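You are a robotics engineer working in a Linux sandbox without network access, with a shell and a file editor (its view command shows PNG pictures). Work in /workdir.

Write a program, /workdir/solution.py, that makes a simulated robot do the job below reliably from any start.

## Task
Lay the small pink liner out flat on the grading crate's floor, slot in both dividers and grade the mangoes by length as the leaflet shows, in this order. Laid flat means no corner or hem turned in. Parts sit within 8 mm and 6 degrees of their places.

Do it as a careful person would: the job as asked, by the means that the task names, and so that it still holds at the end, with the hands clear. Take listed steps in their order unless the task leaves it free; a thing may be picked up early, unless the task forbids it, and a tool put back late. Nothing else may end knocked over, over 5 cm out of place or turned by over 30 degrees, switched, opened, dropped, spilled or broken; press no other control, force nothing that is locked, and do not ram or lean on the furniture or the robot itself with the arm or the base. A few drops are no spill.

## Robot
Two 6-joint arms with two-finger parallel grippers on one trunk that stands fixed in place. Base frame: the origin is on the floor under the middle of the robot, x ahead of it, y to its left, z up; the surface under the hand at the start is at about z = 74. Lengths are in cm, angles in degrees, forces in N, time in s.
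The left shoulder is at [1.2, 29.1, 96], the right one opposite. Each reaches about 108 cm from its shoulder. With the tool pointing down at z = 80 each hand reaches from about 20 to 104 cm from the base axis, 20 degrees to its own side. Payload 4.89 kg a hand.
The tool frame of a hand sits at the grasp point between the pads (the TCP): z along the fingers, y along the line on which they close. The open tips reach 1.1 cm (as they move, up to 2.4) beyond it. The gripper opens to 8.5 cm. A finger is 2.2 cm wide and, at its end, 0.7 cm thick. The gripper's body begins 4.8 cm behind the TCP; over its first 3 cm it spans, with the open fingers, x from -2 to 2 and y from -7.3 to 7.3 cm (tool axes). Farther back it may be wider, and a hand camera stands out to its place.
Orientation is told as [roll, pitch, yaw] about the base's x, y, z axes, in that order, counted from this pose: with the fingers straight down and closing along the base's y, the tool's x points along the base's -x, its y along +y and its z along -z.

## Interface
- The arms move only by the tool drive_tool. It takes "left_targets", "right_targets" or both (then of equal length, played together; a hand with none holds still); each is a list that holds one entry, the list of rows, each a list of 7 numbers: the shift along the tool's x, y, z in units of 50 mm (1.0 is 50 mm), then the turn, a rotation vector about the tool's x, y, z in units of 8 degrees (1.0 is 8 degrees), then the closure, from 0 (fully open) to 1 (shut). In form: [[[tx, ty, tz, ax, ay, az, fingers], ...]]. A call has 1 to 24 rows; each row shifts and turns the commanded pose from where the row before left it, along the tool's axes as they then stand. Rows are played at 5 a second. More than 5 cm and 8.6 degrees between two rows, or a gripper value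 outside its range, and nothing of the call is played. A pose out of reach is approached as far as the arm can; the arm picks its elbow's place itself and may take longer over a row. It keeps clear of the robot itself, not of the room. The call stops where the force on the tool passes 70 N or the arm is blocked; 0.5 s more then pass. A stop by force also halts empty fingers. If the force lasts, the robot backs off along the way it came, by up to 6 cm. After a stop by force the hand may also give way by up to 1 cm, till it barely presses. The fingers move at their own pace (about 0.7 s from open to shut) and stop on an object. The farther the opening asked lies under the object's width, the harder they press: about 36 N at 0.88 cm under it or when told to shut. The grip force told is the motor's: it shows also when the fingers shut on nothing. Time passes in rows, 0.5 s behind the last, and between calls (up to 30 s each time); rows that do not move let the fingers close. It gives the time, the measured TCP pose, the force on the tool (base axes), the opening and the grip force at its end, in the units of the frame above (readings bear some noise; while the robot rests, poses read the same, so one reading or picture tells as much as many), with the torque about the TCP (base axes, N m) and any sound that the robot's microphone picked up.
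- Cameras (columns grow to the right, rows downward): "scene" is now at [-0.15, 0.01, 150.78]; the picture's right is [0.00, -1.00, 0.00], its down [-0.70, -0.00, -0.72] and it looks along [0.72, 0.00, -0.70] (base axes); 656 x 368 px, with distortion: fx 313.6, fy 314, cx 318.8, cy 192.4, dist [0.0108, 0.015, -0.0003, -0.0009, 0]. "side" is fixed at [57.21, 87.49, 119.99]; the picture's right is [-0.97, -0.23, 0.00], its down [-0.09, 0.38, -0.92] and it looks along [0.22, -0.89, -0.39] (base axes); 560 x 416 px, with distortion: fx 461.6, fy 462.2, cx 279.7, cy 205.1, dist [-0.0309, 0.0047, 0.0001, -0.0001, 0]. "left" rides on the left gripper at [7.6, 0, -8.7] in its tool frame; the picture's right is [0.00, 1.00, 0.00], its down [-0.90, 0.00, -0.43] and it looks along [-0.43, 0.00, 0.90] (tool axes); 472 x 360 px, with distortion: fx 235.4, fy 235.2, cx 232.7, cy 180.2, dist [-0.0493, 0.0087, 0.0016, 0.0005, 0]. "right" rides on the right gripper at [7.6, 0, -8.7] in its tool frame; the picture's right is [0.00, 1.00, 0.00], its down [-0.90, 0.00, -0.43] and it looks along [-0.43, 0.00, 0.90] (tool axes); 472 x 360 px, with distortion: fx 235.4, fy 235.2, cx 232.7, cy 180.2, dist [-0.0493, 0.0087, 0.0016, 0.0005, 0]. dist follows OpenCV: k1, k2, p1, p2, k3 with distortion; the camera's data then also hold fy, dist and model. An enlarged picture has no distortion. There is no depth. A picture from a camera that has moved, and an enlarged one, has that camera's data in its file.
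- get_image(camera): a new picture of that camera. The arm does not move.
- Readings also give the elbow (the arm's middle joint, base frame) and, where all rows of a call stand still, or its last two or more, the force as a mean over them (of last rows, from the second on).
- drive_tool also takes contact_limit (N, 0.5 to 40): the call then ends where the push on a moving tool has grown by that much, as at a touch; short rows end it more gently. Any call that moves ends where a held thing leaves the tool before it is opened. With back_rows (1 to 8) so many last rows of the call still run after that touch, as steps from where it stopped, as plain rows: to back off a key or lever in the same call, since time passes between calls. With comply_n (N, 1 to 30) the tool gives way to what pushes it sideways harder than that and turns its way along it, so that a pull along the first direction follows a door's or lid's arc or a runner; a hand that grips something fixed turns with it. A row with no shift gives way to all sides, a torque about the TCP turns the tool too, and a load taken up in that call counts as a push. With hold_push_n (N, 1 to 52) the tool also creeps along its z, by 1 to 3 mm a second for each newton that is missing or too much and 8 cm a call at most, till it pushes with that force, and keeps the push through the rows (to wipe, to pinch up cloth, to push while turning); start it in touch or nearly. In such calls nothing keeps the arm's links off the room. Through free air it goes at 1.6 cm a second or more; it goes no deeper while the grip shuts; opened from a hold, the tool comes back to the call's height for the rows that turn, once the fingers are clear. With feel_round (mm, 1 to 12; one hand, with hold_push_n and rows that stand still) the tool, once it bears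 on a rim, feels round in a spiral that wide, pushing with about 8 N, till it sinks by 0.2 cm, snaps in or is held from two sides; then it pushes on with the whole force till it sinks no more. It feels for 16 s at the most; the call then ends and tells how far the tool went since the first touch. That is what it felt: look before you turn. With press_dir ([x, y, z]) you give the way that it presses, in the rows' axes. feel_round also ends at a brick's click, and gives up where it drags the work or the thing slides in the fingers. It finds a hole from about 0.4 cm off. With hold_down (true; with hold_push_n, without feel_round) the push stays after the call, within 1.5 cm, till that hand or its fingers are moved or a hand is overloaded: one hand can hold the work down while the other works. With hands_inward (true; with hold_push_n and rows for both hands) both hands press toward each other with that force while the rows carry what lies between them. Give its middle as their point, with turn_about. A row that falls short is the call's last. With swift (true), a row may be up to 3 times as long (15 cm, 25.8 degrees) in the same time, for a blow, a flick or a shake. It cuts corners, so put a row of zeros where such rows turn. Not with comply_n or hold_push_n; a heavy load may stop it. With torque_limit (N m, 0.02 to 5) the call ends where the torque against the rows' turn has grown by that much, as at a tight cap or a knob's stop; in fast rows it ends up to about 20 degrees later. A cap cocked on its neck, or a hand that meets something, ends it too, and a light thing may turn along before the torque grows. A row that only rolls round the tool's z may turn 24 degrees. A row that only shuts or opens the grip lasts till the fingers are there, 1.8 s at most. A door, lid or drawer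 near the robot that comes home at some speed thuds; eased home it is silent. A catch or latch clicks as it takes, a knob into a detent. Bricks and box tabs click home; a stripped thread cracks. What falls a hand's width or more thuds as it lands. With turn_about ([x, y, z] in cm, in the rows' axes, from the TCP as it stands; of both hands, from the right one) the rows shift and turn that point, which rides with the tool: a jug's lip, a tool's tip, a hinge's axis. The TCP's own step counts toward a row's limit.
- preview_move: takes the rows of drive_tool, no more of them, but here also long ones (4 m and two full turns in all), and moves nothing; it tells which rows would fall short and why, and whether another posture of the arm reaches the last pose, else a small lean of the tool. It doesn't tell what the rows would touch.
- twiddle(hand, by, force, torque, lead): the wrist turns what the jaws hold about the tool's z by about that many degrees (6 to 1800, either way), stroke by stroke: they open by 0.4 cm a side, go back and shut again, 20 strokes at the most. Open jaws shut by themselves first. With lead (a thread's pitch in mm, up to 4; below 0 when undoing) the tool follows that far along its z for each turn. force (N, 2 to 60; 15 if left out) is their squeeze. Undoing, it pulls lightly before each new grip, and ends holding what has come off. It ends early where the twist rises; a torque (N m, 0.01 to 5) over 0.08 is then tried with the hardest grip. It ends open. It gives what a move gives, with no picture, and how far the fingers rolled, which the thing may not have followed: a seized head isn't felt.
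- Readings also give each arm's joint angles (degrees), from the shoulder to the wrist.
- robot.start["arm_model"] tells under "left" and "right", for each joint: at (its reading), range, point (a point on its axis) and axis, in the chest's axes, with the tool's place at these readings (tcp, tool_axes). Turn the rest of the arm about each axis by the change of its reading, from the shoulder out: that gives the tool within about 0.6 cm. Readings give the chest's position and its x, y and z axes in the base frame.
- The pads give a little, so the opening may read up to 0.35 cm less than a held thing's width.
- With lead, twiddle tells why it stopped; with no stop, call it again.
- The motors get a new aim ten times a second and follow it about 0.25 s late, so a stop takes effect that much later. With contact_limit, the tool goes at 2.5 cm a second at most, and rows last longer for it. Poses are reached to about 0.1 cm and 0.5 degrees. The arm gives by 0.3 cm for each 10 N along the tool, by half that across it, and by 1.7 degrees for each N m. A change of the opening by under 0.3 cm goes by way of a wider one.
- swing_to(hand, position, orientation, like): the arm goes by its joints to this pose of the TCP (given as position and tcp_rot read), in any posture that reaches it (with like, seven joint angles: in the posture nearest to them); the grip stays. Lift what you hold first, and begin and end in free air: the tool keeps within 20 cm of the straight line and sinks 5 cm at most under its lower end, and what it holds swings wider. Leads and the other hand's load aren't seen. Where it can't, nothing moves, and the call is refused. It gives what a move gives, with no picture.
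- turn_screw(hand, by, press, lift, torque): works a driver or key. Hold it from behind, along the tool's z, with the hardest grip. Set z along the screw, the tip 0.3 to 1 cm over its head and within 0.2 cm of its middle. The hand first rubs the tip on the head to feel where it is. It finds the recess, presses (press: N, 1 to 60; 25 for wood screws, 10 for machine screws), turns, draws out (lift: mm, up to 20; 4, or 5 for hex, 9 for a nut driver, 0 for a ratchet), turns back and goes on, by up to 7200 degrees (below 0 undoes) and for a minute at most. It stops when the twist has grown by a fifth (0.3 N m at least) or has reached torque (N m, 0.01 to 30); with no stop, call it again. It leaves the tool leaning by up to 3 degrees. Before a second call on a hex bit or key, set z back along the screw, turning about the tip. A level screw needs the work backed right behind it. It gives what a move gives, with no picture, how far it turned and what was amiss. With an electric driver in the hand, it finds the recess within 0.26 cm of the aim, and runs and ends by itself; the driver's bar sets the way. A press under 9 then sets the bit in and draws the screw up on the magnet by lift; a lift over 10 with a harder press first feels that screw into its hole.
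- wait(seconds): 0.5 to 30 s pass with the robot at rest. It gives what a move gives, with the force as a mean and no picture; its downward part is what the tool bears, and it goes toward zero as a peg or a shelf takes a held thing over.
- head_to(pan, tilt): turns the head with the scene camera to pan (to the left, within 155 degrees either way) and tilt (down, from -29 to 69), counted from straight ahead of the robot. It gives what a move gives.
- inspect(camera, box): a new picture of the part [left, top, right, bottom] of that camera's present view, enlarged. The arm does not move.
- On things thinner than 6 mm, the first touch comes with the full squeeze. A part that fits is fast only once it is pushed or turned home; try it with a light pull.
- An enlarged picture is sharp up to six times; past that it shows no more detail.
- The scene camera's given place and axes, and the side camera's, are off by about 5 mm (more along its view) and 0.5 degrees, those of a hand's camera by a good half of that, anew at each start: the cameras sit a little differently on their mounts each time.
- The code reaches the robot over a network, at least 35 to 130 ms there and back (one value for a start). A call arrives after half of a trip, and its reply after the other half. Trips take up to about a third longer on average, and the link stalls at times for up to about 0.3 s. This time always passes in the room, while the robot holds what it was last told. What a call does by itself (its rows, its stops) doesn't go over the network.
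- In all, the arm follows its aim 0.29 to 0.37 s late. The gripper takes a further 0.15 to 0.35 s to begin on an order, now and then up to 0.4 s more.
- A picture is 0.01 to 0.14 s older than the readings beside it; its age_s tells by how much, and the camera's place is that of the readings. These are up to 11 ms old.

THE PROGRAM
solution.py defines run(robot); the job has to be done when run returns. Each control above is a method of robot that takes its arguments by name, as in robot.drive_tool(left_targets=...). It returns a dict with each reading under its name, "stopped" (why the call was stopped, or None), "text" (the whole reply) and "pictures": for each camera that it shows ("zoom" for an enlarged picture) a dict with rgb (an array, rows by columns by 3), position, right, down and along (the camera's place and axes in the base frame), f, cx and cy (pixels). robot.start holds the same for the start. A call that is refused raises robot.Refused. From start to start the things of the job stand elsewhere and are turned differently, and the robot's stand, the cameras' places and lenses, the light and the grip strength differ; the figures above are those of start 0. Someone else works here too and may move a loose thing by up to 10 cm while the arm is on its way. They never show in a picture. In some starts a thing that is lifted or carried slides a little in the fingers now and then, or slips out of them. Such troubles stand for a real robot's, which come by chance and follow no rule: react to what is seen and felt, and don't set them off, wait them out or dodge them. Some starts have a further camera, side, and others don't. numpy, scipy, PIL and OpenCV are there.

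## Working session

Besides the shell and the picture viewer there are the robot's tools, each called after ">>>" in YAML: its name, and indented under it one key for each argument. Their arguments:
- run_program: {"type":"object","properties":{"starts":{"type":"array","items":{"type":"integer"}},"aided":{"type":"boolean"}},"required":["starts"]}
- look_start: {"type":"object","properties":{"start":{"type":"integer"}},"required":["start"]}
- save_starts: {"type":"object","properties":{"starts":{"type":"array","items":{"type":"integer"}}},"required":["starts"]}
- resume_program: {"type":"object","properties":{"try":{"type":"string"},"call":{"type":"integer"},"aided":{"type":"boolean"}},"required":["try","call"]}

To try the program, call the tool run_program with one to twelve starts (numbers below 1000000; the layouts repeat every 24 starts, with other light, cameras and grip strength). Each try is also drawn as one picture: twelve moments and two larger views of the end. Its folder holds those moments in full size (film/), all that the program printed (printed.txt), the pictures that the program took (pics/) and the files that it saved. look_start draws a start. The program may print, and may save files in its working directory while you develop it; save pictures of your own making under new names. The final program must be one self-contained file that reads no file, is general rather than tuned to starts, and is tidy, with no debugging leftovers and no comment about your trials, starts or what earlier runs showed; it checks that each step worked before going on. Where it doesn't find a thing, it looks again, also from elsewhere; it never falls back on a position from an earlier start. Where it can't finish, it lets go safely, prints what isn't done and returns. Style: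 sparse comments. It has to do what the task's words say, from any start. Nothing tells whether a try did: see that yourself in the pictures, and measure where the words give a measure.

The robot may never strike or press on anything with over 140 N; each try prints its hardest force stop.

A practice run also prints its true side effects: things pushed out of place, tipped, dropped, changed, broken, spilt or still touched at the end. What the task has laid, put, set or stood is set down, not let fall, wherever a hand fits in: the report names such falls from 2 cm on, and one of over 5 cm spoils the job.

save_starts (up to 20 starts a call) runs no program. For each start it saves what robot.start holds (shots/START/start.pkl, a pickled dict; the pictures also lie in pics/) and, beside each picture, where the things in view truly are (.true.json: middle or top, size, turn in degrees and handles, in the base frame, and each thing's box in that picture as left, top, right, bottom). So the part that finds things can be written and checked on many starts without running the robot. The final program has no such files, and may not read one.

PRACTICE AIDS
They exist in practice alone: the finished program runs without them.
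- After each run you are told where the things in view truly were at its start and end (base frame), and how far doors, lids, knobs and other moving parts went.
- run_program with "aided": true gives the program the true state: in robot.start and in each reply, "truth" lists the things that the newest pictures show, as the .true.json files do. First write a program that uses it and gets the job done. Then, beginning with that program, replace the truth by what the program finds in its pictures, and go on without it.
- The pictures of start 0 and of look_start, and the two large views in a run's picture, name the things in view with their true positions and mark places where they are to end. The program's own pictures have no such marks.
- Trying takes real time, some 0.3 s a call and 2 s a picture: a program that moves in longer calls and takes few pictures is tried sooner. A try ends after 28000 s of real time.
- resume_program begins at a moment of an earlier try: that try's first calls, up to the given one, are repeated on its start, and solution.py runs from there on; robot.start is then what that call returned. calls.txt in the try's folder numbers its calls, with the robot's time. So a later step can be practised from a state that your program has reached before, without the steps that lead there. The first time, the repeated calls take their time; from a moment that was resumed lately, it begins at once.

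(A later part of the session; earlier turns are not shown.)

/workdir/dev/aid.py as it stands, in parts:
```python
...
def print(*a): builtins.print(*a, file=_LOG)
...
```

```bash
cd /workdir; for s in 211 142; do echo == $s; grep -E "CARRY|grip_softly|  !|touch" runs/069_start$s/log.txt | sed -n '/CARRY/,$p' | cut -c1-200; done
```

```text
== 211
  254 CARRY long (94.53 -49.48 76.5 176.3) -> (71.53 -2.15 77.3 -90.1) right -0.44 [  0.  16. 180.] call 117
  266 c121 p30 touch take_mango left 0.08 F [-0.3, -0.2, 0.3]
  270 c122 p30 grip_softly (True, 'w 5.24 of 4.96', 13.2)
  284   ! right call 126 touch "stopped in row 4 (right hand): the force on the tool changed by as much as was asked; the commanded pose now   [72.03, -2.15, 78.76] [-0.4, -0.5, 0.8]
  284 c126 p30 touch set_down left 0.42 F [-0.4, -0.5, 0.8]
  300 CARRY long (80.08 -59.72 76.5 2.2) -> (86.73 -2.19 77.3 -90.1) right -0.49 [ 0. 24. -0.] call 133
  309 c136 p33 touch take_mango left 0.15 F [-0.4, 0.6, 0.7]
  312 c137 p33 grip_softly (True, 'w 5.16 of 4.96', 12.9)
  327   ! right call 142 touch "stopped in row 4 (right hand): the force on the tool changed by as much as was asked; the commanded pose now   [86.31, -2.23, 78.69] [0.6, 1.2, 0.4]
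  327 c142 p33 touch set_down left 0.38 F [0.6, 1.2, 0.4]
  333 CARRY long (86.12 -2.56 77.3 -90.4) -> (86.73 -2.19 77.3 -90.1) right -0.48 [  0. -24. 180.] call 146
  347 c150 p35 touch take_mango left 0.32 F [0.4, -0.5, -0.3]
  350 c151 p35 grip_softly (True, 'w 5.18 of 4.96', 11.5)
  353   ! right call 153 touch "stopped in row 3 (right hand): the force on the tool changed by as much as was asked; the commanded pose now   [86.26, -2.16, 78.8] [-0.1, 0.5, 0.9]
  353 c153 p35 touch set_down left 0.48 F [-0.1, 0.5, 0.9]
  369 CARRY long (69.73 -40.18 76.5 2.4) -> (79.13 -2.17 77.3 -90.1) right -0.56 [ 0.  4. -0.] call 160
  376 c163 p38 touch take_mango left 0.17 F [0.2, 0.3, 0.4]
  379 c164 p38 grip_softly (True, 'w 5.21 of 4.96', 14.1)
  392   ! right call 168 touch "stopped in row 3 (right hand): the force on the tool changed by as much as was asked; the commanded pose now   [79.02, -2.02, 78.94] [0.4, 0.4, 1.0]
  392 c168 p38 touch set_down left 0.55 F [0.4, 0.4, 1.0]
  398 CARRY long (78.35 -2.19 77.3 -90.4) -> (79.13 -2.17 77.3 -90.1) right -2.36 [  0.   4. 180.] call 173
  414 c177 p40 touch take_mango left 0.14 F [1.7, -0.5, 0.9]
  417 c178 p40 grip_softly (True, 'w 5.25 of 4.96', 17.7)
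  420   ! right call 180 touch "stopped in row 3 (right hand): the force on the tool changed by as much as was asked; the commanded pose now   [79.36, -2.17, 78.77] [0.0, 0.5, 0.2]
  420 c180 p40 touch set_down left 0.36 F [0.0, 0.5, 0.2]
  444 CARRY medium (84.51 -38.94 76.3 -172.9) -> (71.50 -15.00 77.1 -90.1) right -0.44 [  0.  16. 180.] call 188
  456 c192 p43 touch take_mango left 0.15 F [-0.5, -1.4, -0.9]
  460 c193 p43 grip_softly (True, 'w 4.80 of 4.53', 12.4)
  472   ! right call 197 touch "stopped in row 4 (right hand): the force on the tool changed by as much as was asked; the commanded pose now   [72.0, -15.05, 78.62] [-0.1, 0.4, 1.1]
  472 c197 p43 touch set_down left 0.39 F [-0.1, 0.4, 1.1]
  489 CARRY medium (69.03 -48.36 76.3 -5.8) -> (86.70 -15.04 77.1 -90.1) right -0.56 [ 0. 24. -0.] call 204
  496 c207 p46 touch take_mango left 0.18 F [0.1, 0.4, 0.0]
  500 c208 p46 grip_softly (True, 'w 4.77 of 4.53', 14.4)
  513   ! right call 212 touch "stopped in row 4 (right hand): the force on the tool changed by as much as was asked; the commanded pose now   [86.19, -14.95, 78.51] [0.7, 0.3, 1.3]
  513 c212 p46 touch set_down left 0.31 F [0.7, 0.3, 1.3]
  520 CARRY medium (86.09 -15.20 77.1 -92.3) -> (86.70 -15.04 77.1 -90.1) right -0.58 [  0. -24. 180.] call 217
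  534 c221 p48 touch take_mango left 0.09 F [-0.2, 0.1, -0.9]
  537 c222 p48 grip_softly (True, 'w 4.83 of 4.53', 16.8)
  539   ! right call 224 touch "stopped in row 3 (right hand): the force on the tool changed by as much as was asked; the commanded pose now   [86.23, -15.04, 78.68] [0.5, 0.3, 1.5]
  539 c224 p48 touch set_down left 0.47 F [0.5, 0.3, 1.5]
  560 CARRY medium (96.97 -58.97 76.3 23.3) -> (79.10 -15.02 77.1 -90.1) right -0.41 [-6.  0. -0.] call 232
  570 c235 p51 touch take_mango left 0.16 F [-0.8, -0.4, 0.0]
  573 c236 p51 grip_softly (True, 'w 4.76 of 4.53', 16.4)
  588   ! right call 241 touch "stopped in row 4 (right hand): the force on the tool changed by as much as was asked; the commanded pose now   [79.12, -14.9, 78.53] [0.8, 0.5, 0.2]
  588 c241 p51 touch set_down left 0.23 F [0.8, 0.5, 0.2]
  602 CARRY short (81.10 -50.64 76.1 173.6) -> (86.67 -25.94 76.9 -90.1) right -0.44 [  0. -16. 180.] call 247
  608 c250 p54 touch take_mango left 0.20 F [0.1, 0.4, 0.1]
  612   ! right call 251 grip_softly 'stopped in row 12 (right hand): the held thing left the tool; the commanded pose is now the measured one'  [80.97, -50.25, 77.63] [0.3, 0.2, 0.7]
  614 c252 p54 grip_softly (True, 'w 4.02 of 4.14', 14.9)
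  628   ! right call 256 touch "stopped in row 5 (right hand): the force on the tool changed by as much as was asked; the commanded pose now   [86.2, -26.13, 78.56] [-0.4, -0.4, 1.2]
  628 c256 p54 touch set_down left 0.47 F [-0.4, -0.4, 1.2]
  639 CARRY short (86.10 -25.74 76.9 -90.1) -> (86.67 -25.94 76.9 -90.1) right -0.46 [  0. -16. 180.] call 261
  653 c265 p56 touch take_mango left 0.25 F [0.1, -0.1, 0.2]
  656 c266 p56 grip_softly (True, 'w 4.22 of 4.14', 6.5)
  659   ! right call 268 touch "stopped in row 3 (right hand): the force on the tool changed by as much as was asked; the commanded pose now   [86.21, -26.02, 78.34] [-0.5, 0.0, 1.0]
  659 c268 p56 touch set_down left 0.23 F [-0.5, 0.0, 1.0]
  670 CARRY short (87.16 -25.84 76.9 -94.3) -> (86.67 -25.94 76.9 -90.1) right -0.70 [  0. -20. 180.] call 273
  684 c277 p58 touch take_mango left 0.15 F [-0.9, 0.1, -0.6]
  688 c278 p58 grip_softly (True, 'w 4.18 of 4.14', 4.4)
  690 c280 p58 touch set_down left 0.20 F [-0.1, 0.1, 4.3]
  707 CARRY short (67.36 -59.52 76.1 178.1) -> (71.47 -25.90 76.9 -90.1) right -0.46 [  0.  20. 180.] call 287
  714 c290 p61 touch take_mango left 0.22 F [1.3, 0.6, 0.3]
  718 c291 p61 grip_softly (True, 'w 4.32 of 4.14', 8.3)
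  731   ! right call 295 touch "stopped in row 5 (right hand): the force on the tool changed by as much as was asked; the commanded pose now   [71.97, -26.09, 78.45] [1.3, 0.5, 1.5]
  731 c295 p61 touch set_down left 0.36 F [1.3, 0.5, 1.5]
  753 CARRY short (102.38 -39.40 76.1 -4.8) -> (94.52 -49.52 76.1 -4.8) right -0.61 [-18.   0.  -0.] call 303
  765 c307 p64 touch take_mango left 0.12 F [0.2, 0.4, 0.4]
  769 c308 p64 grip_softly (True, 'w 4.41 of 4.14', 12.5)
  781   ! right call 312 touch "stopped in row 7 (right hand): the force on the tool changed by as much as was asked; the commanded pose now   [94.44, -49.5, 77.0] [0.5, 0.2, 0.9]
  781 c312 p64 touch set_down left 0.46 F [0.5, 0.2, 0.9]
  793 CARRY short (94.67 -49.47 76.1 -4.9) -> (79.07 -25.92 76.9 -90.1) right -0.28 [ 0.  0. -0.] call 319
  804 c323 p67 touch take_mango left 0.12 F [0.3, 0.9, -0.1]
  808 c324 p67 grip_softly (True, 'w 4.38 of 4.14', 14.7)
  821   ! right call 328 touch "stopped in row 6 (right hand): the force on the tool changed by as much as was asked; the commanded pose now   [78.91, -25.9, 77.78] [-0.9, 0.1, 1.0]
  821 c328 p67 touch set_down left 0.41 F [-0.9, 0.1, 1.0]
  829 CARRY long (79.27 -2.04 77.3 -94.8) -> (79.13 -2.17 77.3 -90.1) right -1.21 [ -6.  -8. 180.] call 334
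  844 c338 p70 touch take_mango left 0.05 F [-0.5, -0.5, -0.2]
  847 c339 p70 grip_softly (True, 'w 5.19 of 4.96', 13.2)
  849   ! right call 341 touch "stopped in row 3 (right hand): the force on the tool changed by as much as was asked; the commanded pose now   [79.0, -2.23, 78.73] [-0.3, -0.3, 0.9]
  849 c341 p70 touch set_down left 0.34 F [-0.3, -0.3, 0.9]
== 142
  270 CARRY long (93.87 -44.21 76.5 178.8) -> (71.57 2.85 77.3 -90.1) right -0.46 [  0.  16. 180.] call 123
  284 c127 p29 touch take_mango left 0.32 F [0.6, -0.7, -0.3]
  287 c128 p29 grip_softly (True, 'w 5.24 of 4.96', 15.4)
  301 c132 p29 touch set_down left 0.19 F [-0.2, -0.2, 1.7]
  320 CARRY long (80.71 -53.68 76.5 -3.8) -> (86.76 2.82 77.3 -90.1) right -0.48 [ 0. 24. -0.] call 140
  329 c143 p32 touch take_mango left 0.17 F [-0.7, 1.9, 0.0]
  333 c144 p32 grip_softly (True, 'w 5.22 of 4.96', 12.9)
  348   ! right call 149 touch "stopped in row 4 (right hand): the force on the tool changed by as much as was asked; the commanded pose now   [86.3, 2.69, 78.64] [0.6, 0.8, 0.6]
  348 c149 p32 touch set_down left 0.34 F [0.6, 0.8, 0.6]
  360 CARRY long (69.25 -33.85 76.5 -3.6) -> (93.78 -44.10 76.5 -3.6) right -0.96 [ 0. 16. -0.] call 155
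  369 c158 p35 touch take_mango left 0.28 F [-0.5, 0.4, 0.3]
  373 c159 p35 grip_softly (True, 'w 5.22 of 4.96', 15.2)
  386   ! right call 164 touch "stopped in row 5 (right hand): the force on the tool changed by as much as was asked; the commanded pose now   [93.81, -44.31, 78.06] [-0.1, -0.7, 0.1]
  386 c164 p35 touch set_down left 0.49 F [-0.1, -0.7, 0.1]
  399 CARRY long (93.72 -44.91 76.5 -7.3) -> (79.16 2.84 77.3 -90.1) right -0.54 [ 0.  4. -0.] call 171
  411 c175 p38 touch take_mango left 0.26 F [-0.2, -0.9, -0.2]
  414 c176 p38 grip_softly (True, 'w 5.28 of 4.96', 16.2)
  429   ! right call 181 touch "stopped in row 4 (right hand): the force on the tool changed by as much as was asked; the commanded pose now   [79.18, 2.87, 78.91] [0.0, -0.3, 0.1]
  429 c181 p38 touch set_down left 0.49 F [0.0, -0.3, 0.1]
  443 CARRY medium (68.09 -43.32 76.3 2.2) -> (71.54 -10.00 77.1 -90.1) right -0.44 [  0. -16.  -0.] call 188
  450 c191 p41 touch take_mango left 0.12 F [0.5, 0.1, 0.4]
  454 c192 p41 grip_softly (True, 'w 4.89 of 4.53', 17.2)
  467   ! right call 196 touch "stopped in row 4 (right hand): the force on the tool changed by as much as was asked; the commanded pose now   [72.03, -9.91, 78.64] [-0.8, 0.9, 1.4]
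  467 c196 p41 touch set_down left 0.42 F [-0.8, 0.9, 1.4]
  485 CARRY medium (98.82 -53.73 76.3 -22.5) -> (86.74 -10.03 77.1 -90.1) right -0.68 [-6. 24. -0.] call 203
  498 c207 p44 touch take_mango left 0.21 F [0.1, -0.1, 0.5]
  502 c208 p44 grip_softly (True, 'w 4.76 of 4.53', 9.4)
  516   ! right call 212 touch "stopped in row 4 (right hand): the force on the tool changed by as much as was asked; the commanded pose now   [86.17, -9.94, 78.52] [0.9, -0.5, 0.5]
  516 c212 p44 touch set_down left 0.32 F [0.9, -0.5, 0.5]
  534 CARRY medium (82.97 -33.54 76.3 178.1) -> (93.78 -44.10 76.3 178.1) right -0.72 [  0.  16. 180.] call 220
  547 c224 p47 touch take_mango left 0.23 F [0.9, 0.3, -0.5]
  550 c225 p47 grip_softly (True, 'w 4.70 of 4.53', 9.8)
  562   ! right call 229 touch "stopped in row 6 (right hand): the force on the tool changed by as much as was asked; the commanded pose now   [93.96, -44.49, 77.84] [-0.3, -0.9, 0.5]
  562 c229 p47 touch set_down left 0.47 F [-0.3, -0.9, 0.5]
  575 CARRY medium (94.24 -43.95 76.3 178.2) -> (79.14 -10.01 77.1 -90.1) right -0.29 [  0.  -4. 180.] call 236
  586 c240 p50 touch take_mango left 0.17 F [0.1, 1.0, 0.2]
  590 c241 p50 grip_softly (True, 'w 4.72 of 4.53', 8.3)
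  604 c245 p50 touch set_down left 0.24 F [-0.5, -0.9, 1.0]
  615 CARRY medium (78.37 -10.22 77.1 -93.6) -> (79.14 -10.01 77.1 -90.1) right -0.58 [  6.   4. 180.] call 250
  628 c254 p52 touch take_mango left 0.12 F [-0.2, -0.2, -0.4]
  632 c255 p52 grip_softly (True, 'w 4.77 of 4.53', 9.2)
  635   ! right call 257 touch "stopped in row 3 (right hand): the force on the tool changed by as much as was asked; the commanded pose now   [79.38, -9.86, 78.69] [0.2, 0.2, 0.0]
  635 c257 p52 touch set_down left 0.40 F [0.2, 0.2, 0.0]
  654 CARRY short (81.11 -44.29 76.1 -177.3) -> (86.72 -20.93 76.9 -90.1) right -0.44 [  0. -16. 180.] call 264
  661 c267 p55 touch take_mango left 0.10 F [0.0, 0.4, 0.4]
  664 c268 p55 grip_softly (True, 'w 4.41 of 4.14', 12.6)
  678   ! right call 272 touch "stopped in row 5 (right hand): the force on the tool changed by as much as was asked; the commanded pose now   [86.32, -21.03, 78.52] [-0.4, -0.3, 0.5]
  678 c272 p55 touch set_down left 0.42 F [-0.4, -0.3, 0.5]
  696 CARRY short (67.95 -56.51 76.1 -174.1) -> (71.52 -20.90 76.9 -90.1) right -0.46 [  0.  20. 180.] call 280
  704 c284 p58 touch take_mango left 0.26 F [-0.6, 0.4, -0.5]
  708 c285 p58 grip_softly (True, 'w 4.31 of 4.14', 11.1)
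  722   ! right call 290 touch "stopped in row 4 (right hand): the force on the tool changed by as much as was asked; the commanded pose now   [71.94, -20.87, 78.52] [-1.0, 0.1, 0.4]
  722 c290 p58 touch set_down left 0.41 F [-1.0, 0.1, 0.4]
  733 CARRY short (71.69 -20.58 76.9 -94.4) -> (71.52 -20.90 76.9 -90.1) right -0.48 [  0.  20. 180.] call 295
  747 c299 p60 touch take_mango left 0.09 F [0.3, -0.5, -0.2]
  750 c300 p60 grip_softly (True, 'w 4.35 of 4.14', 8.5)
  753   ! right call 302 touch "stopped in row 3 (right hand): the force on the tool changed by as much as was asked; the commanded pose now   [72.02, -20.96, 78.62] [0.6, 0.3, -1.3]
  753 c302 p60 touch set_down left 0.50 F [0.6, 0.3, -1.3]
  774 CARRY short (98.25 -35.14 76.1 13.2) -> (79.12 -20.91 76.9 -90.1) right -0.33 [-6.  0. -0.] call 310
  786 c314 p63 touch take_mango left 0.22 F [-0.3, -0.8, 0.1]
  789 c315 p63 grip_softly (True, 'w 4.40 of 4.14', 13.2)
  803   ! right call 319 touch "stopped in row 5 (right hand): the force on the tool changed by as much as was asked; the commanded pose now   [78.99, -20.77, 78.16] [0.3, 0.5, 0.2]
  803 c319 p63 touch set_down left 0.38 F [0.3, 0.5, 0.2]
```

```bash
cd /workdir; cut -c1-220 runs/069_start218/log.txt | tail -50
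```

```text
  134 c61 p14 see_flat_liner (83.83 -3.28 74.8 -90.2) err[0.08 0.06 -0.20 -0.1] z76.2 open1.00 sup 0.78 seen 1.00
  135 c63 p15 see_crate (84.05 -2.88 0.0 -90.0) err[-0.12 0.05 0.00 0.0]  sup 0.86 seen 0.82
  135 c63 p15 slot_filled (False, '(84.04 0.86 79.5 0.0) err[5.79 -19.96 0.45 3.0] cra t0')
  135 c63 p15 slot_filled (False, '(84.04 -10.89 79.5 0.0) err[6.41 -31.69 0.45 3.0] cra t0')
  145 c69 p17 see_spare_dividers ['(79.28 21.01 79.1 176.4) err[-0.01 -0.09 0.00 -0.6] cra t0', '(79.31 24.65 79.1 176.6) err[-0.19 -0.06 0.00 -0.4] cra t0']
  145 c69 p17 divider_hop ('left', 7.9, -0.57)
  151 c72 p17 touch take_divider left 0.22 F [-0.4, 0.3, -0.4]
  156 c74 p17 take_divider (True, 0.39)
  163 c78 p18 see_grasp (84.30 -10.87 92.1 179.9) err[-0.00 0.03 -0.08 -0.1] cra t0 change [-0.17  0.01  0.07] sup 0.63 seen 1.00
  171 c81 p18 touch insert_divider left 0.07 F [0.3, -0.5, -0.8]
  185 c88 p19 see_crate (84.05 -2.93 0.0 -90.0) err[-0.07 0.05 0.00 0.0]  sup 0.87 seen 0.82
  185 c88 p19 slot_filled (False, '(84.04 0.86 79.5 0.0) err[0.04 11.76 0.05 0.0] cra t0')
  185 c88 p19 slot_filled (True, '(84.04 -10.89 79.5 0.0) err[0.04 0.01 0.05 0.0] cra t0')
  192 c91 p20 see_spare_dividers ['(79.66 24.62 79.1 176.3) err[0.17 -0.07 0.00 -0.7] cra t0']
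  192 c91 p20 divider_hop ('left', 7.9, -0.38)
  192 c91 p20 divider_hop ('left', -3.85, -0.29)
  197 c93 p20 touch take_divider left 0.08 F [-0.1, 0.7, -0.9]
  201   ! left call 95 take_divider 'stopped in row 9 (left hand): the held thing left the tool; the commanded pose is now the measured one'  [79.78, 24.67, 94.93] [0.4, 0.4, 0.1]
  204 c97 p20 take_divider (False, 2.41)
  212 c101 p21 see_crate (84.08 -2.98 0.0 -89.8) err[-0.02 0.08 0.00 0.2]  sup 0.87 seen 0.81
  212 c101 p21 slot_filled (False, '(84.04 0.86 79.5 0.0) err[0.04 11.76 0.05 0.0] cra t0')
  212 c101 p21 slot_filled (True, '(84.04 -10.89 79.5 0.0) err[0.04 0.01 0.05 0.0] cra t0')
  221 c107 p23 see_spare_dividers []
  224 c110 p24 see_spare_dividers ['(79.45 27.28 79.1 172.1) err[-0.25 4.37 4.00 -3.9] div t0']
  224 c110 p24 divider_hop ('left', 7.9, -0.38)
  224 c110 p24 divider_hop ('left', -3.85, -0.29)
  229 c112 p24 touch take_divider left 0.11 F [0.0, -0.1, -0.5]
  234 c115 p24 take_divider (False, 2.39)
  242 c119 p25 see_crate (84.07 -2.97 0.0 -89.8) err[-0.03 0.07 0.00 0.2]  sup 0.88 seen 0.82
  242 c119 p25 slot_filled (False, '(84.04 0.86 79.5 0.0) err[0.04 11.76 0.05 0.0] cra t0')
  242 c119 p25 slot_filled (True, '(84.04 -10.89 79.5 0.0) err[0.04 0.01 0.05 0.0] cra t0')
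  253 c126 p27 see_spare_dividers []
  256 c129 p28 see_spare_dividers ['(79.49 27.28 79.1 172.2) err[-0.21 4.38 4.00 -3.8] div t0']
  256 c129 p28 divider_hop ('left', 7.9, -0.38)
  256 c129 p28 divider_hop ('left', -3.85, -0.29)
  262 c132 p28 touch take_divider left 0.18 F [-1.1, -0.4, 0.2]
  266 c135 p28 take_divider (False, 2.4)
  275 c139 p29 see_crate (84.06 -2.97 0.0 -89.8) err[-0.03 0.06 0.00 0.2]  sup 0.88 seen 0.82
  275 c139 p29 slot_filled (False, '(84.04 0.86 79.5 0.0) err[0.04 11.76 0.05 0.0] cra t0')
  275 c139 p29 slot_filled (True, '(84.04 -10.89 79.5 0.0) err[0.04 0.01 0.05 0.0] cra t0')
  285 c146 p31 see_spare_dividers []
  289 c149 p32 see_spare_dividers []
  292 c152 p33 see_spare_dividers []
  305 c160 p36 see_spare_dividers []
  308 c163 p37 see_spare_dividers []
  310 c165 p38 see_spare_dividers []
  315 c170 p40 see_spare_dividers []
  318 c173 p41 see_spare_dividers []
  321 c175 p42 see_spare_dividers []
  325 END
```

View /workdir/runs/069_start218/film.png

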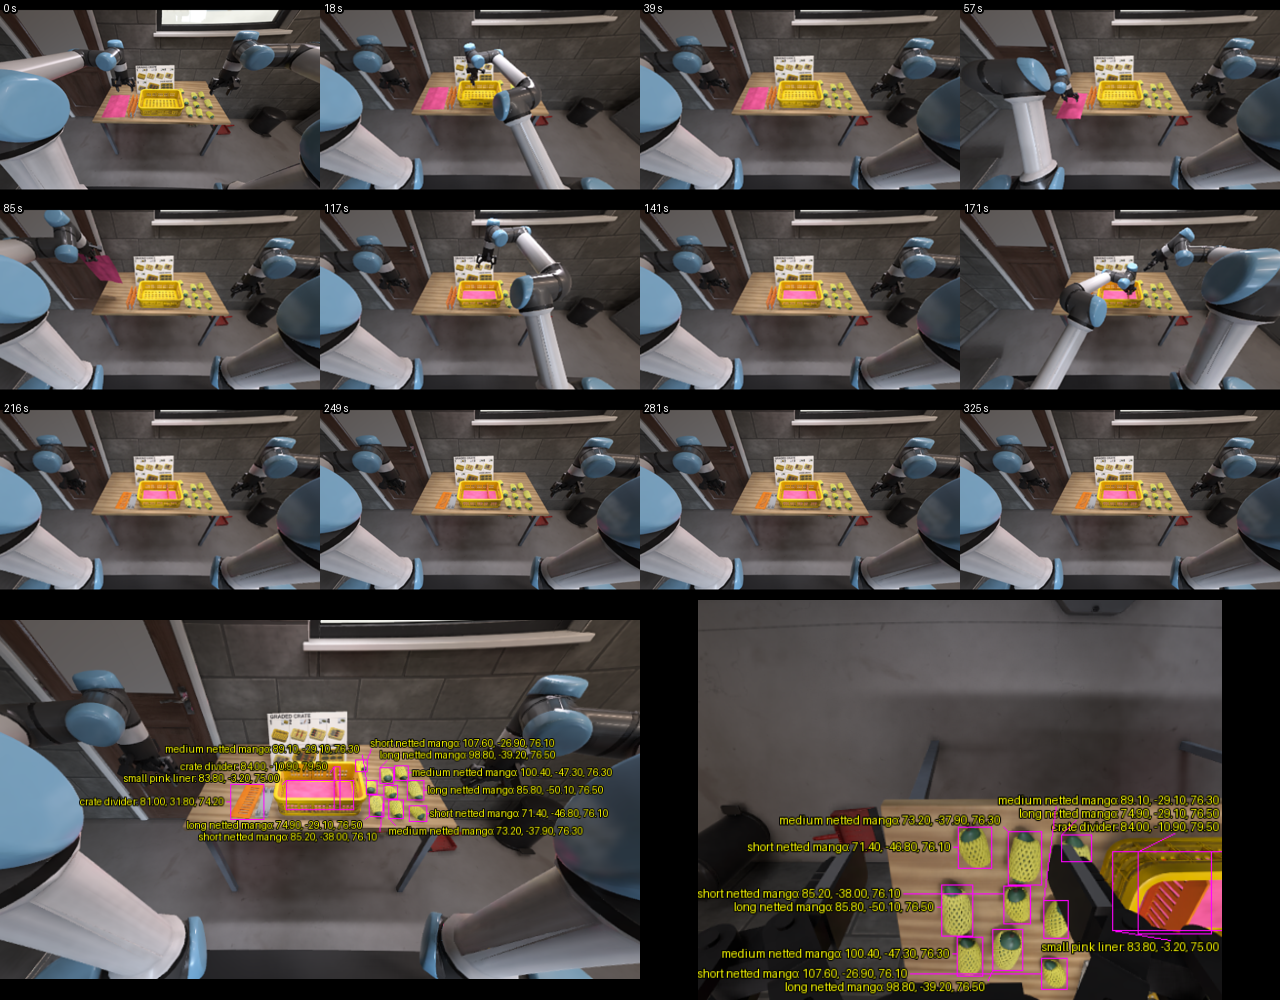

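```bash
cd /workdir; grep -H "left the tool" runs/*/log.txt | grep -v grip_softly | sed 's/stopped in row/row/; s/the commanded pose is now the measured one//' | cut -c1-200; echo; ls runs/*/log.txt | wc -l; grep -l "short" runs/0[3-6]*/log.txt | sed 's/.*start//; s/\/.*//' | sort -n | uniq | tr '\n' ' '; echo; grep -H "see_grasp" runs/*/log.txt | awk '{print}' | python3 -c "
import sys,re
for l in sys.stdin:
    m=re.search(r'change \[(.*?)\]',l)
    if m:
        v=[float(x) for x in m.group(1).split()]
        if max(map(abs,v))>0.6: print(l.strip()[:170])
"
```

```text
runs/030_start0/log.txt:  376   ! right call 154 grip 'row 9 (right hand): the held thing left the tool; '  [80.46, -51.12, 77.81] [0.1, -0.6, 0.1]
runs/030_start0/log.txt:  548   ! right call 215 grip 'row 9 (right hand): the held thing left the tool; '  [84.24, -30.99, 77.71] [0.4, 0.7, 0.1]
runs/030_start0/log.txt:  734   ! right call 278 grip 'row 9 (right hand): the held thing left the tool; '  [72.24, -15.5, 78.42] [-0.7, 0.4, 0.8]
runs/031_start1/log.txt:  453   ! right call 184 grip 'row 9 (right hand): the held thing left the tool; '  [98.08, -59.27, 76.93] [-0.5, -0.9, 0.8]
runs/031_start1/log.txt:  499   ! right call 202 grip 'row 9 (right hand): the held thing left the tool; '  [91.04, -53.5, 77.69] [0.1, 0.0, 0.6]
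runs/031_start1/log.txt:  541   ! right call 217 grip 'row 6 (right hand): the held thing left the tool; '  [86.29, -15.11, 78.44] [-0.3, 0.8, -0.5]
runs/031_start1/log.txt:  627   ! right call 250 grip 'row 9 (right hand): the held thing left the tool; '  [91.12, -53.13, 76.93] [0.2, -0.5, -0.3]
runs/031_start1/log.txt:  676   ! right call 267 grip 'row 9 (right hand): the held thing left the tool; '  [66.55, -57.47, 77.56] [0.4, -0.1, -0.2]
runs/031_start1/log.txt:  764   ! right call 298 set_down 'row 2 (right hand): the held thing left the tool; '  [72.55, -25.52, 78.45] [-0.3, 0.0, -0.2]
runs/031_start11/log.txt:  318   ! right call 131 grip 'row 9 (right hand): the held thing left the tool; '  [90.56, 2.51, 78.44] [0.8, -1.1, -0.3]
runs/031_start11/log.txt:  363   ! right call 147 grip 'row 9 (right hand): the held thing left the tool; '  [98.42, -44.7, 77.87] [0.2, -0.3, 0.1]
runs/031_start11/log.txt:  452   ! right call 180 grip 'row 9 (right hand): the held thing left the tool; '  [87.33, -53.66, 77.96] [-1.2, 0.2, 0.7]
runs/031_start11/log.txt:  455   ! right call 181 grip 'row 6 (right hand): the held thing left the tool; '  [87.32, -53.68, 77.97] [-0.4, 0.3, 0.3]
runs/031_start11/log.txt:  530   ! right call 208 grip 'row 6 (right hand): the held thing left the tool; '  [82.84, 2.48, 77.95] [0.2, -0.1, 0.2]
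runs/031_start13/log.txt:  398   ! right call 167 set_down 'row 2 (right hand): the held thing left the tool; '  [69.23, -39.77, 78.24] [0.0, -0.6, -0.5]
runs/031_start13/log.txt:  421   ! right call 178 grip 'row 6 (right hand): the held thing left the tool; '  [69.02, -39.92, 77.92] [-0.7, 0.6, 0.6]
runs/031_start13/log.txt:  425   ! right call 180 grip 'row 5 (right hand): the held thing left the tool; '  [69.04, -39.94, 77.92] [0.6, -0.2, -0.7]
runs/031_start13/log.txt:  499   ! right call 208 grip 'row 9 (right hand): the held thing left the tool; '  [81.29, -25.33, 78.55] [-0.3, -0.3, 0.9]
runs/031_start13/log.txt:  537   ! right call 223 grip 'row 9 (right hand): the held thing left the tool; '  [94.42, -59.41, 77.09] [-0.2, 0.6, 0.1]
runs/031_start13/log.txt:  540   ! right call 224 grip 'row 6 (right hand): the held thing left the tool; '  [94.42, -59.41, 77.07] [-0.6, -0.7, 0.7]
runs/031_start13/log.txt:  592   ! right call 242 grip 'row 6 (right hand): the held thing left the tool; '  [82.6, -14.99, 78.49] [0.3, 0.7, 0.7]
runs/031_start13/log.txt:  594   ! right call 243 set_down 'row 6 (right hand): the held thing left the tool; '  [82.7, -11.85, 79.47] [0.4, 0.1, 0.3]
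runs/031_start13/log.txt:  669   ! right call 271 grip 'row 9 (right hand): the held thing left the tool; '  [81.73, -47.29, 77.45] [0.2, 0.0, 0.8]
runs/031_start13/log.txt:  774   ! right call 308 grip 'row 9 (right hand): the held thing left the tool; '  [101.63, -40.12, 77.5] [-0.6, 0.6, 0.5]
runs/031_start14/log.txt:  414   ! right call 177 grip 'row 9 (right hand): the held thing left the tool; '  [71.58, -28.82, 77.37] [0.9, -0.7, -0.2]
runs/031_start14/log.txt:  463   ! right call 194 grip 'row 9 (right hand): the held thing left the tool; '  [88.87, -47.6, 77.76] [0.2, 0.4, 0.6]
runs/031_start14/log.txt:  608   ! right call 246 grip 'row 9 (right hand): the held thing left the tool; '  [84.59, -47.54, 77.9] [-0.1, -0.1, 0.3]
runs/031_start14/log.txt:  966   ! right call 376 grip 'row 9 (right hand): the held thing left the tool; '  [72.14, -45.62, 77.63] [-0.3, -0.9, -0.1]
runs/031_start16/log.txt:  296   ! right call 128 grip 'row 9 (right hand): the held thing left the tool; '  [95.91, -40.05, 77.79] [0.5, 0.1, -0.5]
runs/031_start16/log.txt:  395   ! right call 164 grip 'row 9 (right hand): the held thing left the tool; '  [80.65, -47.99, 77.74] [-0.5, -0.5, 0.2]
runs/031_start16/log.txt:  443   ! right call 183 grip 'row 9 (right hand): the held thing left the tool; '  [83.54, -29.06, 77.69] [0.1, -0.6, -0.4]
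runs/031_start16/log.txt:  575   ! right call 233 set_down 'row 2 (right hand): the held thing left the tool; '  [97.76, -51.49, 77.29] [-1.0, -1.1, -0.9]
runs/031_start16/log.txt:  652   ! right call 262 grip 'row 9 (right hand): the held thing left the tool; '  [80.21, -38.37, 77.65] [0.0, -0.2, 0.0]
runs/031_start16/log.txt:  857   ! right call 339 grip 'row 6 (right hand): the held thing left the tool; '  [66.79, 2.71, 78.26] [0.6, -0.2, -0.7]
runs/031_start16/log.txt: 1067   ! right call 416 grip 'row 9 (right hand): the held thing left the tool; '  [66.93, -4.42, 77.57] [-0.4, 0.3, 1.2]
runs/031_start17/log.txt:  368   ! right call 150 grip 'row 6 (right hand): the held thing left the tool; '  [86.03, -47.37, 77.13] [0.4, -0.5, 0.1]
runs/031_start17/log.txt:  414   ! left call 167 grip 'row 6 (left hand): the held thing left the tool; '  [79.87, 7.91, 78.66] [0.5, -0.7, -0.5]
runs/031_start17/log.txt:  458   ! left call 184 grip 'row 6 (left hand): the held thing left the tool; '  [76.82, 7.93, 78.61] [0.1, -0.2, 1.0]
runs/031_start17/log.txt:  501   ! left call 200 grip 'row 6 (left hand): the held thing left the tool; '  [76.35, 7.63, 78.47] [-0.5, 1.1, 0.7]
runs/031_start17/log.txt:  626   ! left call 246 grip 'row 9 (left hand): the held thing left the tool; '  [91.09, 7.6, 78.56] [1.2, 0.4, 1.0]
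runs/031_start17/log.txt:  752   ! right call 294 grip 'row 9 (right hand): the held thing left the tool; '  [75.77, -28.9, 77.45] [0.3, 0.2, -0.8]
runs/031_start17/log.txt:  798   ! right call 312 grip 'row 9 (right hand): the held thing left the tool; '  [90.14, -44.72, 77.86] [-0.4, -0.5, 0.0]
runs/031_start17/log.txt:  841   ! right call 328 grip 'row 9 (right hand): the held thing left the tool; '  [72.24, -39.24, 77.68] [0.1, 1.0, -0.6]
runs/031_start17/log.txt:  891   ! right call 344 grip 'row 9 (right hand): the held thing left the tool; '  [106.97, -49.51, 76.93] [-0.4, 0.4, -0.6]
runs/031_start17/log.txt:  940   ! right call 361 grip 'row 9 (right hand): the held thing left the tool; '  [89.32, -49.5, 77.64] [-0.1, 0.3, 0.1]
runs/031_start17/log.txt:  988   ! right call 378 grip 'row 9 (right hand): the held thing left the tool; '  [89.6, -28.76, 77.62] [0.6, -0.4, 1.4]
runs/031_start17/log.txt: 1033   ! right call 395 grip 'row 6 (right hand): the held thing left the tool; '  [91.91, -42.94, 77.08] [-0.5, 0.6, 0.2]
runs/031_start17/log.txt: 1266   ! right call 477 travel 'row 12 (right hand): the held thing left the tool; '  [73.58, -37.23, 92.18] [0.3, -0.1, -0.4]
runs/031_start2/log.txt:  252   ! right call 111 grip 'row 9 (right hand): the held thing left the tool; '  [85.97, -50.61, 77.6] [-0.4, 0.1, -0.4]
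runs/031_start2/log.txt:  390   ! left call 159 grip 'row 9 (left hand): the held thing left the tool; '  [80.08, 7.9, 78.23] [-1.4, -0.1, 1.3]
runs/031_start2/log.txt:  395   ! left call 161 grip 'row 6 (left hand): the held thing left the tool; '  [80.06, 7.94, 78.16] [-0.4, 1.0, 0.5]
runs/031_start2/log.txt:  430   ! right call 174 grip 'row 9 (right hand): the held thing left the tool; '  [74.89, -29.39, 77.44] [0.1, -1.8, -0.1]
runs/031_start2/log.txt:  432   ! right call 175 grip 'row 6 (right hand): the held thing left the tool; '  [74.89, -29.42, 77.41] [1.0, -0.4, 1.0]
runs/031_start2/log.txt:  436   ! right call 176 grip 'row 6 (right hand): the held thing left the tool; '  [74.89, -29.43, 77.41] [0.2, -0.3, 0.0]
runs/031_start2/log.txt:  616   ! right call 245 grip 'row 9 (right hand): the held thing left the tool; '  [92.17, -45.21, 77.83] [0.0, -0.3, 0.4]
runs/031_start2/log.txt:  658   ! right call 260 grip 'row 6 (right hand): the held thing left the tool; '  [90.78, -5.3, 78.51] [0.0, -0.1, -0.1]
runs/031_start2/log.txt:  661   ! right call 261 grip 'row 6 (right hand): the held thing left the tool; '  [90.73, -5.27, 78.41] [0.1, -0.9, 0.9]
runs/031_start2/log.txt:  736   ! right call 292 grip 'row 6 (right hand): the held thing left the tool; '  [91.05, -4.99, 78.53] [0.0, 0.5, 0.3]
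runs/031_start2/log.txt:  874   ! right call 347 set_down 'row 2 (right hand): the held thing left the tool; '  [91.25, -5.25, 79.17] [0.9, -0.5, -2.8]
runs/031_start21/log.txt:  322   ! right call 148 grip 'row 9 (right hand): the held thing left the tool; '  [95.43, -39.86, 77.62] [0.5, 0.9, -0.6]
runs/031_start21/log.txt:  370   ! right call 166 grip 'row 9 (right hand): the held thing left the tool; '  [80.93, -50.27, 77.6] [-0.3, 0.2, 1.6]
runs/031_start21/log.txt:  711   ! right call 293 grip 'row 9 (right hand): the held thing left the tool; '  [79.43, -40.34, 77.51] [-0.5, -0.4, 1.0]
runs/031_start5/log.txt:  623   ! right call 244 grip 'row 9 (right hand): the held thing left the tool; '  [86.46, -51.69, 77.7] [-0.4, -0.4, -0.4]
runs/031_start5/log.txt:  764   ! right call 296 grip 'row 9 (right hand): the held thing left the tool; '  [86.0, -39.47, 77.62] [0.0, -0.5, 0.2]
runs/031_start5/log.txt:  888   ! right call 342 grip 'row 9 (right hand): the held thing left the tool; '  [109.63, -27.86, 76.65] [-1.1, -0.2, 0.1]
runs/031_start6/log.txt:  393   ! right call 159 grip 'row 9 (right hand): the held thing left the tool; '  [74.19, -34.5, 77.13] [-0.3, -0.3, -0.1]
runs/031_start6/log.txt:  812   ! right call 309 grip 'row 9 (right hand): the held thing left the tool; '  [86.2, -42.08, 77.41] [-0.2, -0.5, 0.9]
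runs/031_start8/log.txt:  347   ! right call 151 grip 'row 9 (right hand): the held thing left the tool; '  [85.77, -2.68, 78.66] [-0.3, -0.5, -0.2]
runs/031_start8/log.txt:  466   ! right call 196 grip 'row 6 (right hand): the held thing left the tool; '  [71.09, -2.61, 78.38] [0.5, -0.1, 0.3]
runs/031_start8/log.txt:  502   ! right call 213 set_down 'row 2 (right hand): the held thing left the tool; '  [81.06, -60.29, 77.88] [0.7, -0.5, -0.7]
runs/031_start8/log.txt:  585   ! right call 244 grip 'row 9 (right hand): the held thing left the tool; '  [84.66, -39.85, 77.59] [0.2, 0.5, -0.9]
runs/031_start8/log.txt:  631   ! right call 261 grip 'row 9 (right hand): the held thing left the tool; '  [67.6, -49.53, 77.71] [-0.9, -0.1, -1.2]
runs/031_start8/log.txt:  676   ! right call 278 grip 'row 9 (right hand): the held thing left the tool; '  [94.74, -62.4, 77.38] [0.1, -0.1, -0.1]
runs/031_start8/log.txt:  719   ! right call 296 grip 'row 9 (right hand): the held thing left the tool; '  [66.96, -59.21, 77.53] [-1.0, 0.2, 0.8]
runs/031_start8/log.txt:  808   ! right call 328 grip 'row 9 (right hand): the held thing left the tool; '  [96.38, -41.45, 77.65] [0.2, 1.2, 0.1]
runs/031_start9/log.txt:  542   ! right call 211 grip 'row 9 (right hand): the held thing left the tool; '  [73.58, -38.4, 77.61] [-0.5, 0.2, -0.5]
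runs/031_start9/log.txt:  594   ! right call 228 grip 'row 9 (right hand): the held thing left the tool; '  [88.8, -29.76, 77.12] [-1.0, 1.2, -0.3]
runs/031_start9/log.txt:  695   ! right call 263 grip 'row 9 (right hand): the held thing left the tool; '  [105.55, -48.84, 76.83] [-0.2, 0.3, -0.2]
runs/031_start9/log.txt:  837   ! right call 314 grip 'row 9 (right hand): the held thing left the tool; '  [71.98, -49.94, 77.5] [0.4, 1.2, 0.9]
runs/046_start208/log.txt:  590   ! right call 237 grip 'row 2 (right hand): the held thing left the tool; '  [78.38, -11.32, 78.39] [0.0, 0.6, 0.0]
runs/069_start218/log.txt:  201   ! left call 95 take_divider 'row 9 (left hand): the held thing left the tool; '  [79.78, 24.67, 94.93] [0.4, 0.4, 0.1]

84
0 1 5 6 8 9 13 14 16 17 21 123 124 130 132 133 135 136 138 139 140 142 200 201 202 203 204 205 206 207 208 209 210 211 213 215 219 220 221 222 223 
runs/031_start1/log.txt:  194 c86 p21 see_grasp (77.98 -9.01 92.1 179.9) err[-0.82 -0.01 0.14 -0.1] cra t0 change [ 0.96 -0.03 -0.17] sup 0.53 seen 1.00
runs/031_start5/log.txt:  203 c91 p24 see_grasp (83.15 0.86 92.1 -179.8) err[-0.65 0.06 -0.05 0.2] cra t0 change [ 0.87  0.02 -0.15] sup 0.59 seen 1.00
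runs/031_start5/log.txt:  230 c101 p26 see_grasp (84.71 1.07 91.8 -179.6) err[-0.09 0.07 -0.15 0.4] cra t1 change [-0.63  0.03  0.15] sup 0.69 seen 1.00
runs/034_start123/log.txt:  154 c67 p18 see_grasp (78.10 -15.81 92.3 -179.5) err[-0.81 0.00 0.05 -0.5] cra t0 change [ 0.91 -0.01 -0.31] sup 0.56 seen 1.00
runs/034_start123/log.txt:  183 c79 p20 see_grasp (79.80 -15.86 92.0 -179.9) err[-0.00 -0.06 -0.00 0.1] cra t1 change [-0.77 -0.02  0.15] sup 0.61 seen 1.00
runs/034_start123/log.txt:  226 c98 p23 see_grasp (78.22 -4.12 92.2 -179.7) err[-0.58 -0.02 0.02 0.3] cra t0 change [ 0.9   0.01 -0.08] sup 0.58 seen 1.00
runs/034_start133/log.txt:  220 c90 p20 see_grasp (87.89 -18.64 91.3 0.6) err[0.11 0.04 0.01 -0.4] cra t0 change [ 0.02 -0.04  0.67] sup 0.66 seen 1.00
runs/034_start135/log.txt:  210 c98 p21 see_grasp (78.13 0.78 91.6 179.7) err[-0.87 -0.02 0.04 -0.3] cra t0 change [ 1.   -0.01  0.1 ] sup 0.54 seen 1.00
runs/034_start135/log.txt:  237 c110 p23 see_grasp (80.05 1.06 91.3 179.8) err[0.05 -0.04 0.16 -0.2] cra t0 change [-0.95 -0.    0.6 ] sup 0.67 seen 1.00
runs/034_start138/log.txt:  183 c82 p19 see_grasp (78.08 0.87 91.8 -0.0) err[-0.72 -0.03 -0.03 -0.0] cra t0 change [0.9  0.   0.13] sup 0.59 seen 1.00
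runs/034_start139/log.txt:  210 c97 p21 see_grasp (78.05 -9.17 92.0 -179.7) err[-0.85 -0.07 0.01 0.3] cra t0 change [ 0.88 -0.04 -0.07] sup 0.57 seen 1.00
runs/034_start139/log.txt:  239 c107 p23 see_grasp (80.23 -8.88 91.9 179.3) err[-0.07 0.02 -0.08 0.3] cra t0 change [-0.72  0.01  0.13] sup 0.64 seen 1.00
runs/034_start140/log.txt:  208 c96 p21 see_grasp (77.96 0.81 92.0 0.5) err[-0.94 -0.09 0.06 0.5] cra t0 change [ 1.   -0.04  0.12] sup 0.56 seen 1.00
runs/034_start140/log.txt:  240 c109 p23 see_grasp (80.01 1.02 91.8 0.5) err[-0.19 0.03 0.06 -0.5] cra t0 change [-0.74  0.01  0.07] sup 0.68 seen 1.00
runs/046_start202/log.txt:  163 c73 p18 see_grasp (78.13 -10.90 92.4 179.5) err[-0.87 -0.00 0.11 -0.5] cra t0 change [ 0.81 -0.01 -0.35] sup 0.54 seen 1.00
runs/046_start204/log.txt:  205 c98 p21 see_grasp (78.28 -4.18 92.2 -179.9) err[-0.72 0.03 0.19 -0.9] cra t0 change [ 0.74 -0.02 -0.11] sup 0.54 seen 1.00
runs/046_start207/log.txt:  210 c100 p21 see_grasp (78.14 1.00 92.1 179.8) err[-0.96 0.00 0.16 -0.2] cra t0 change [ 0.78  0.01 -0.03] sup 0.56 seen 1.00
```

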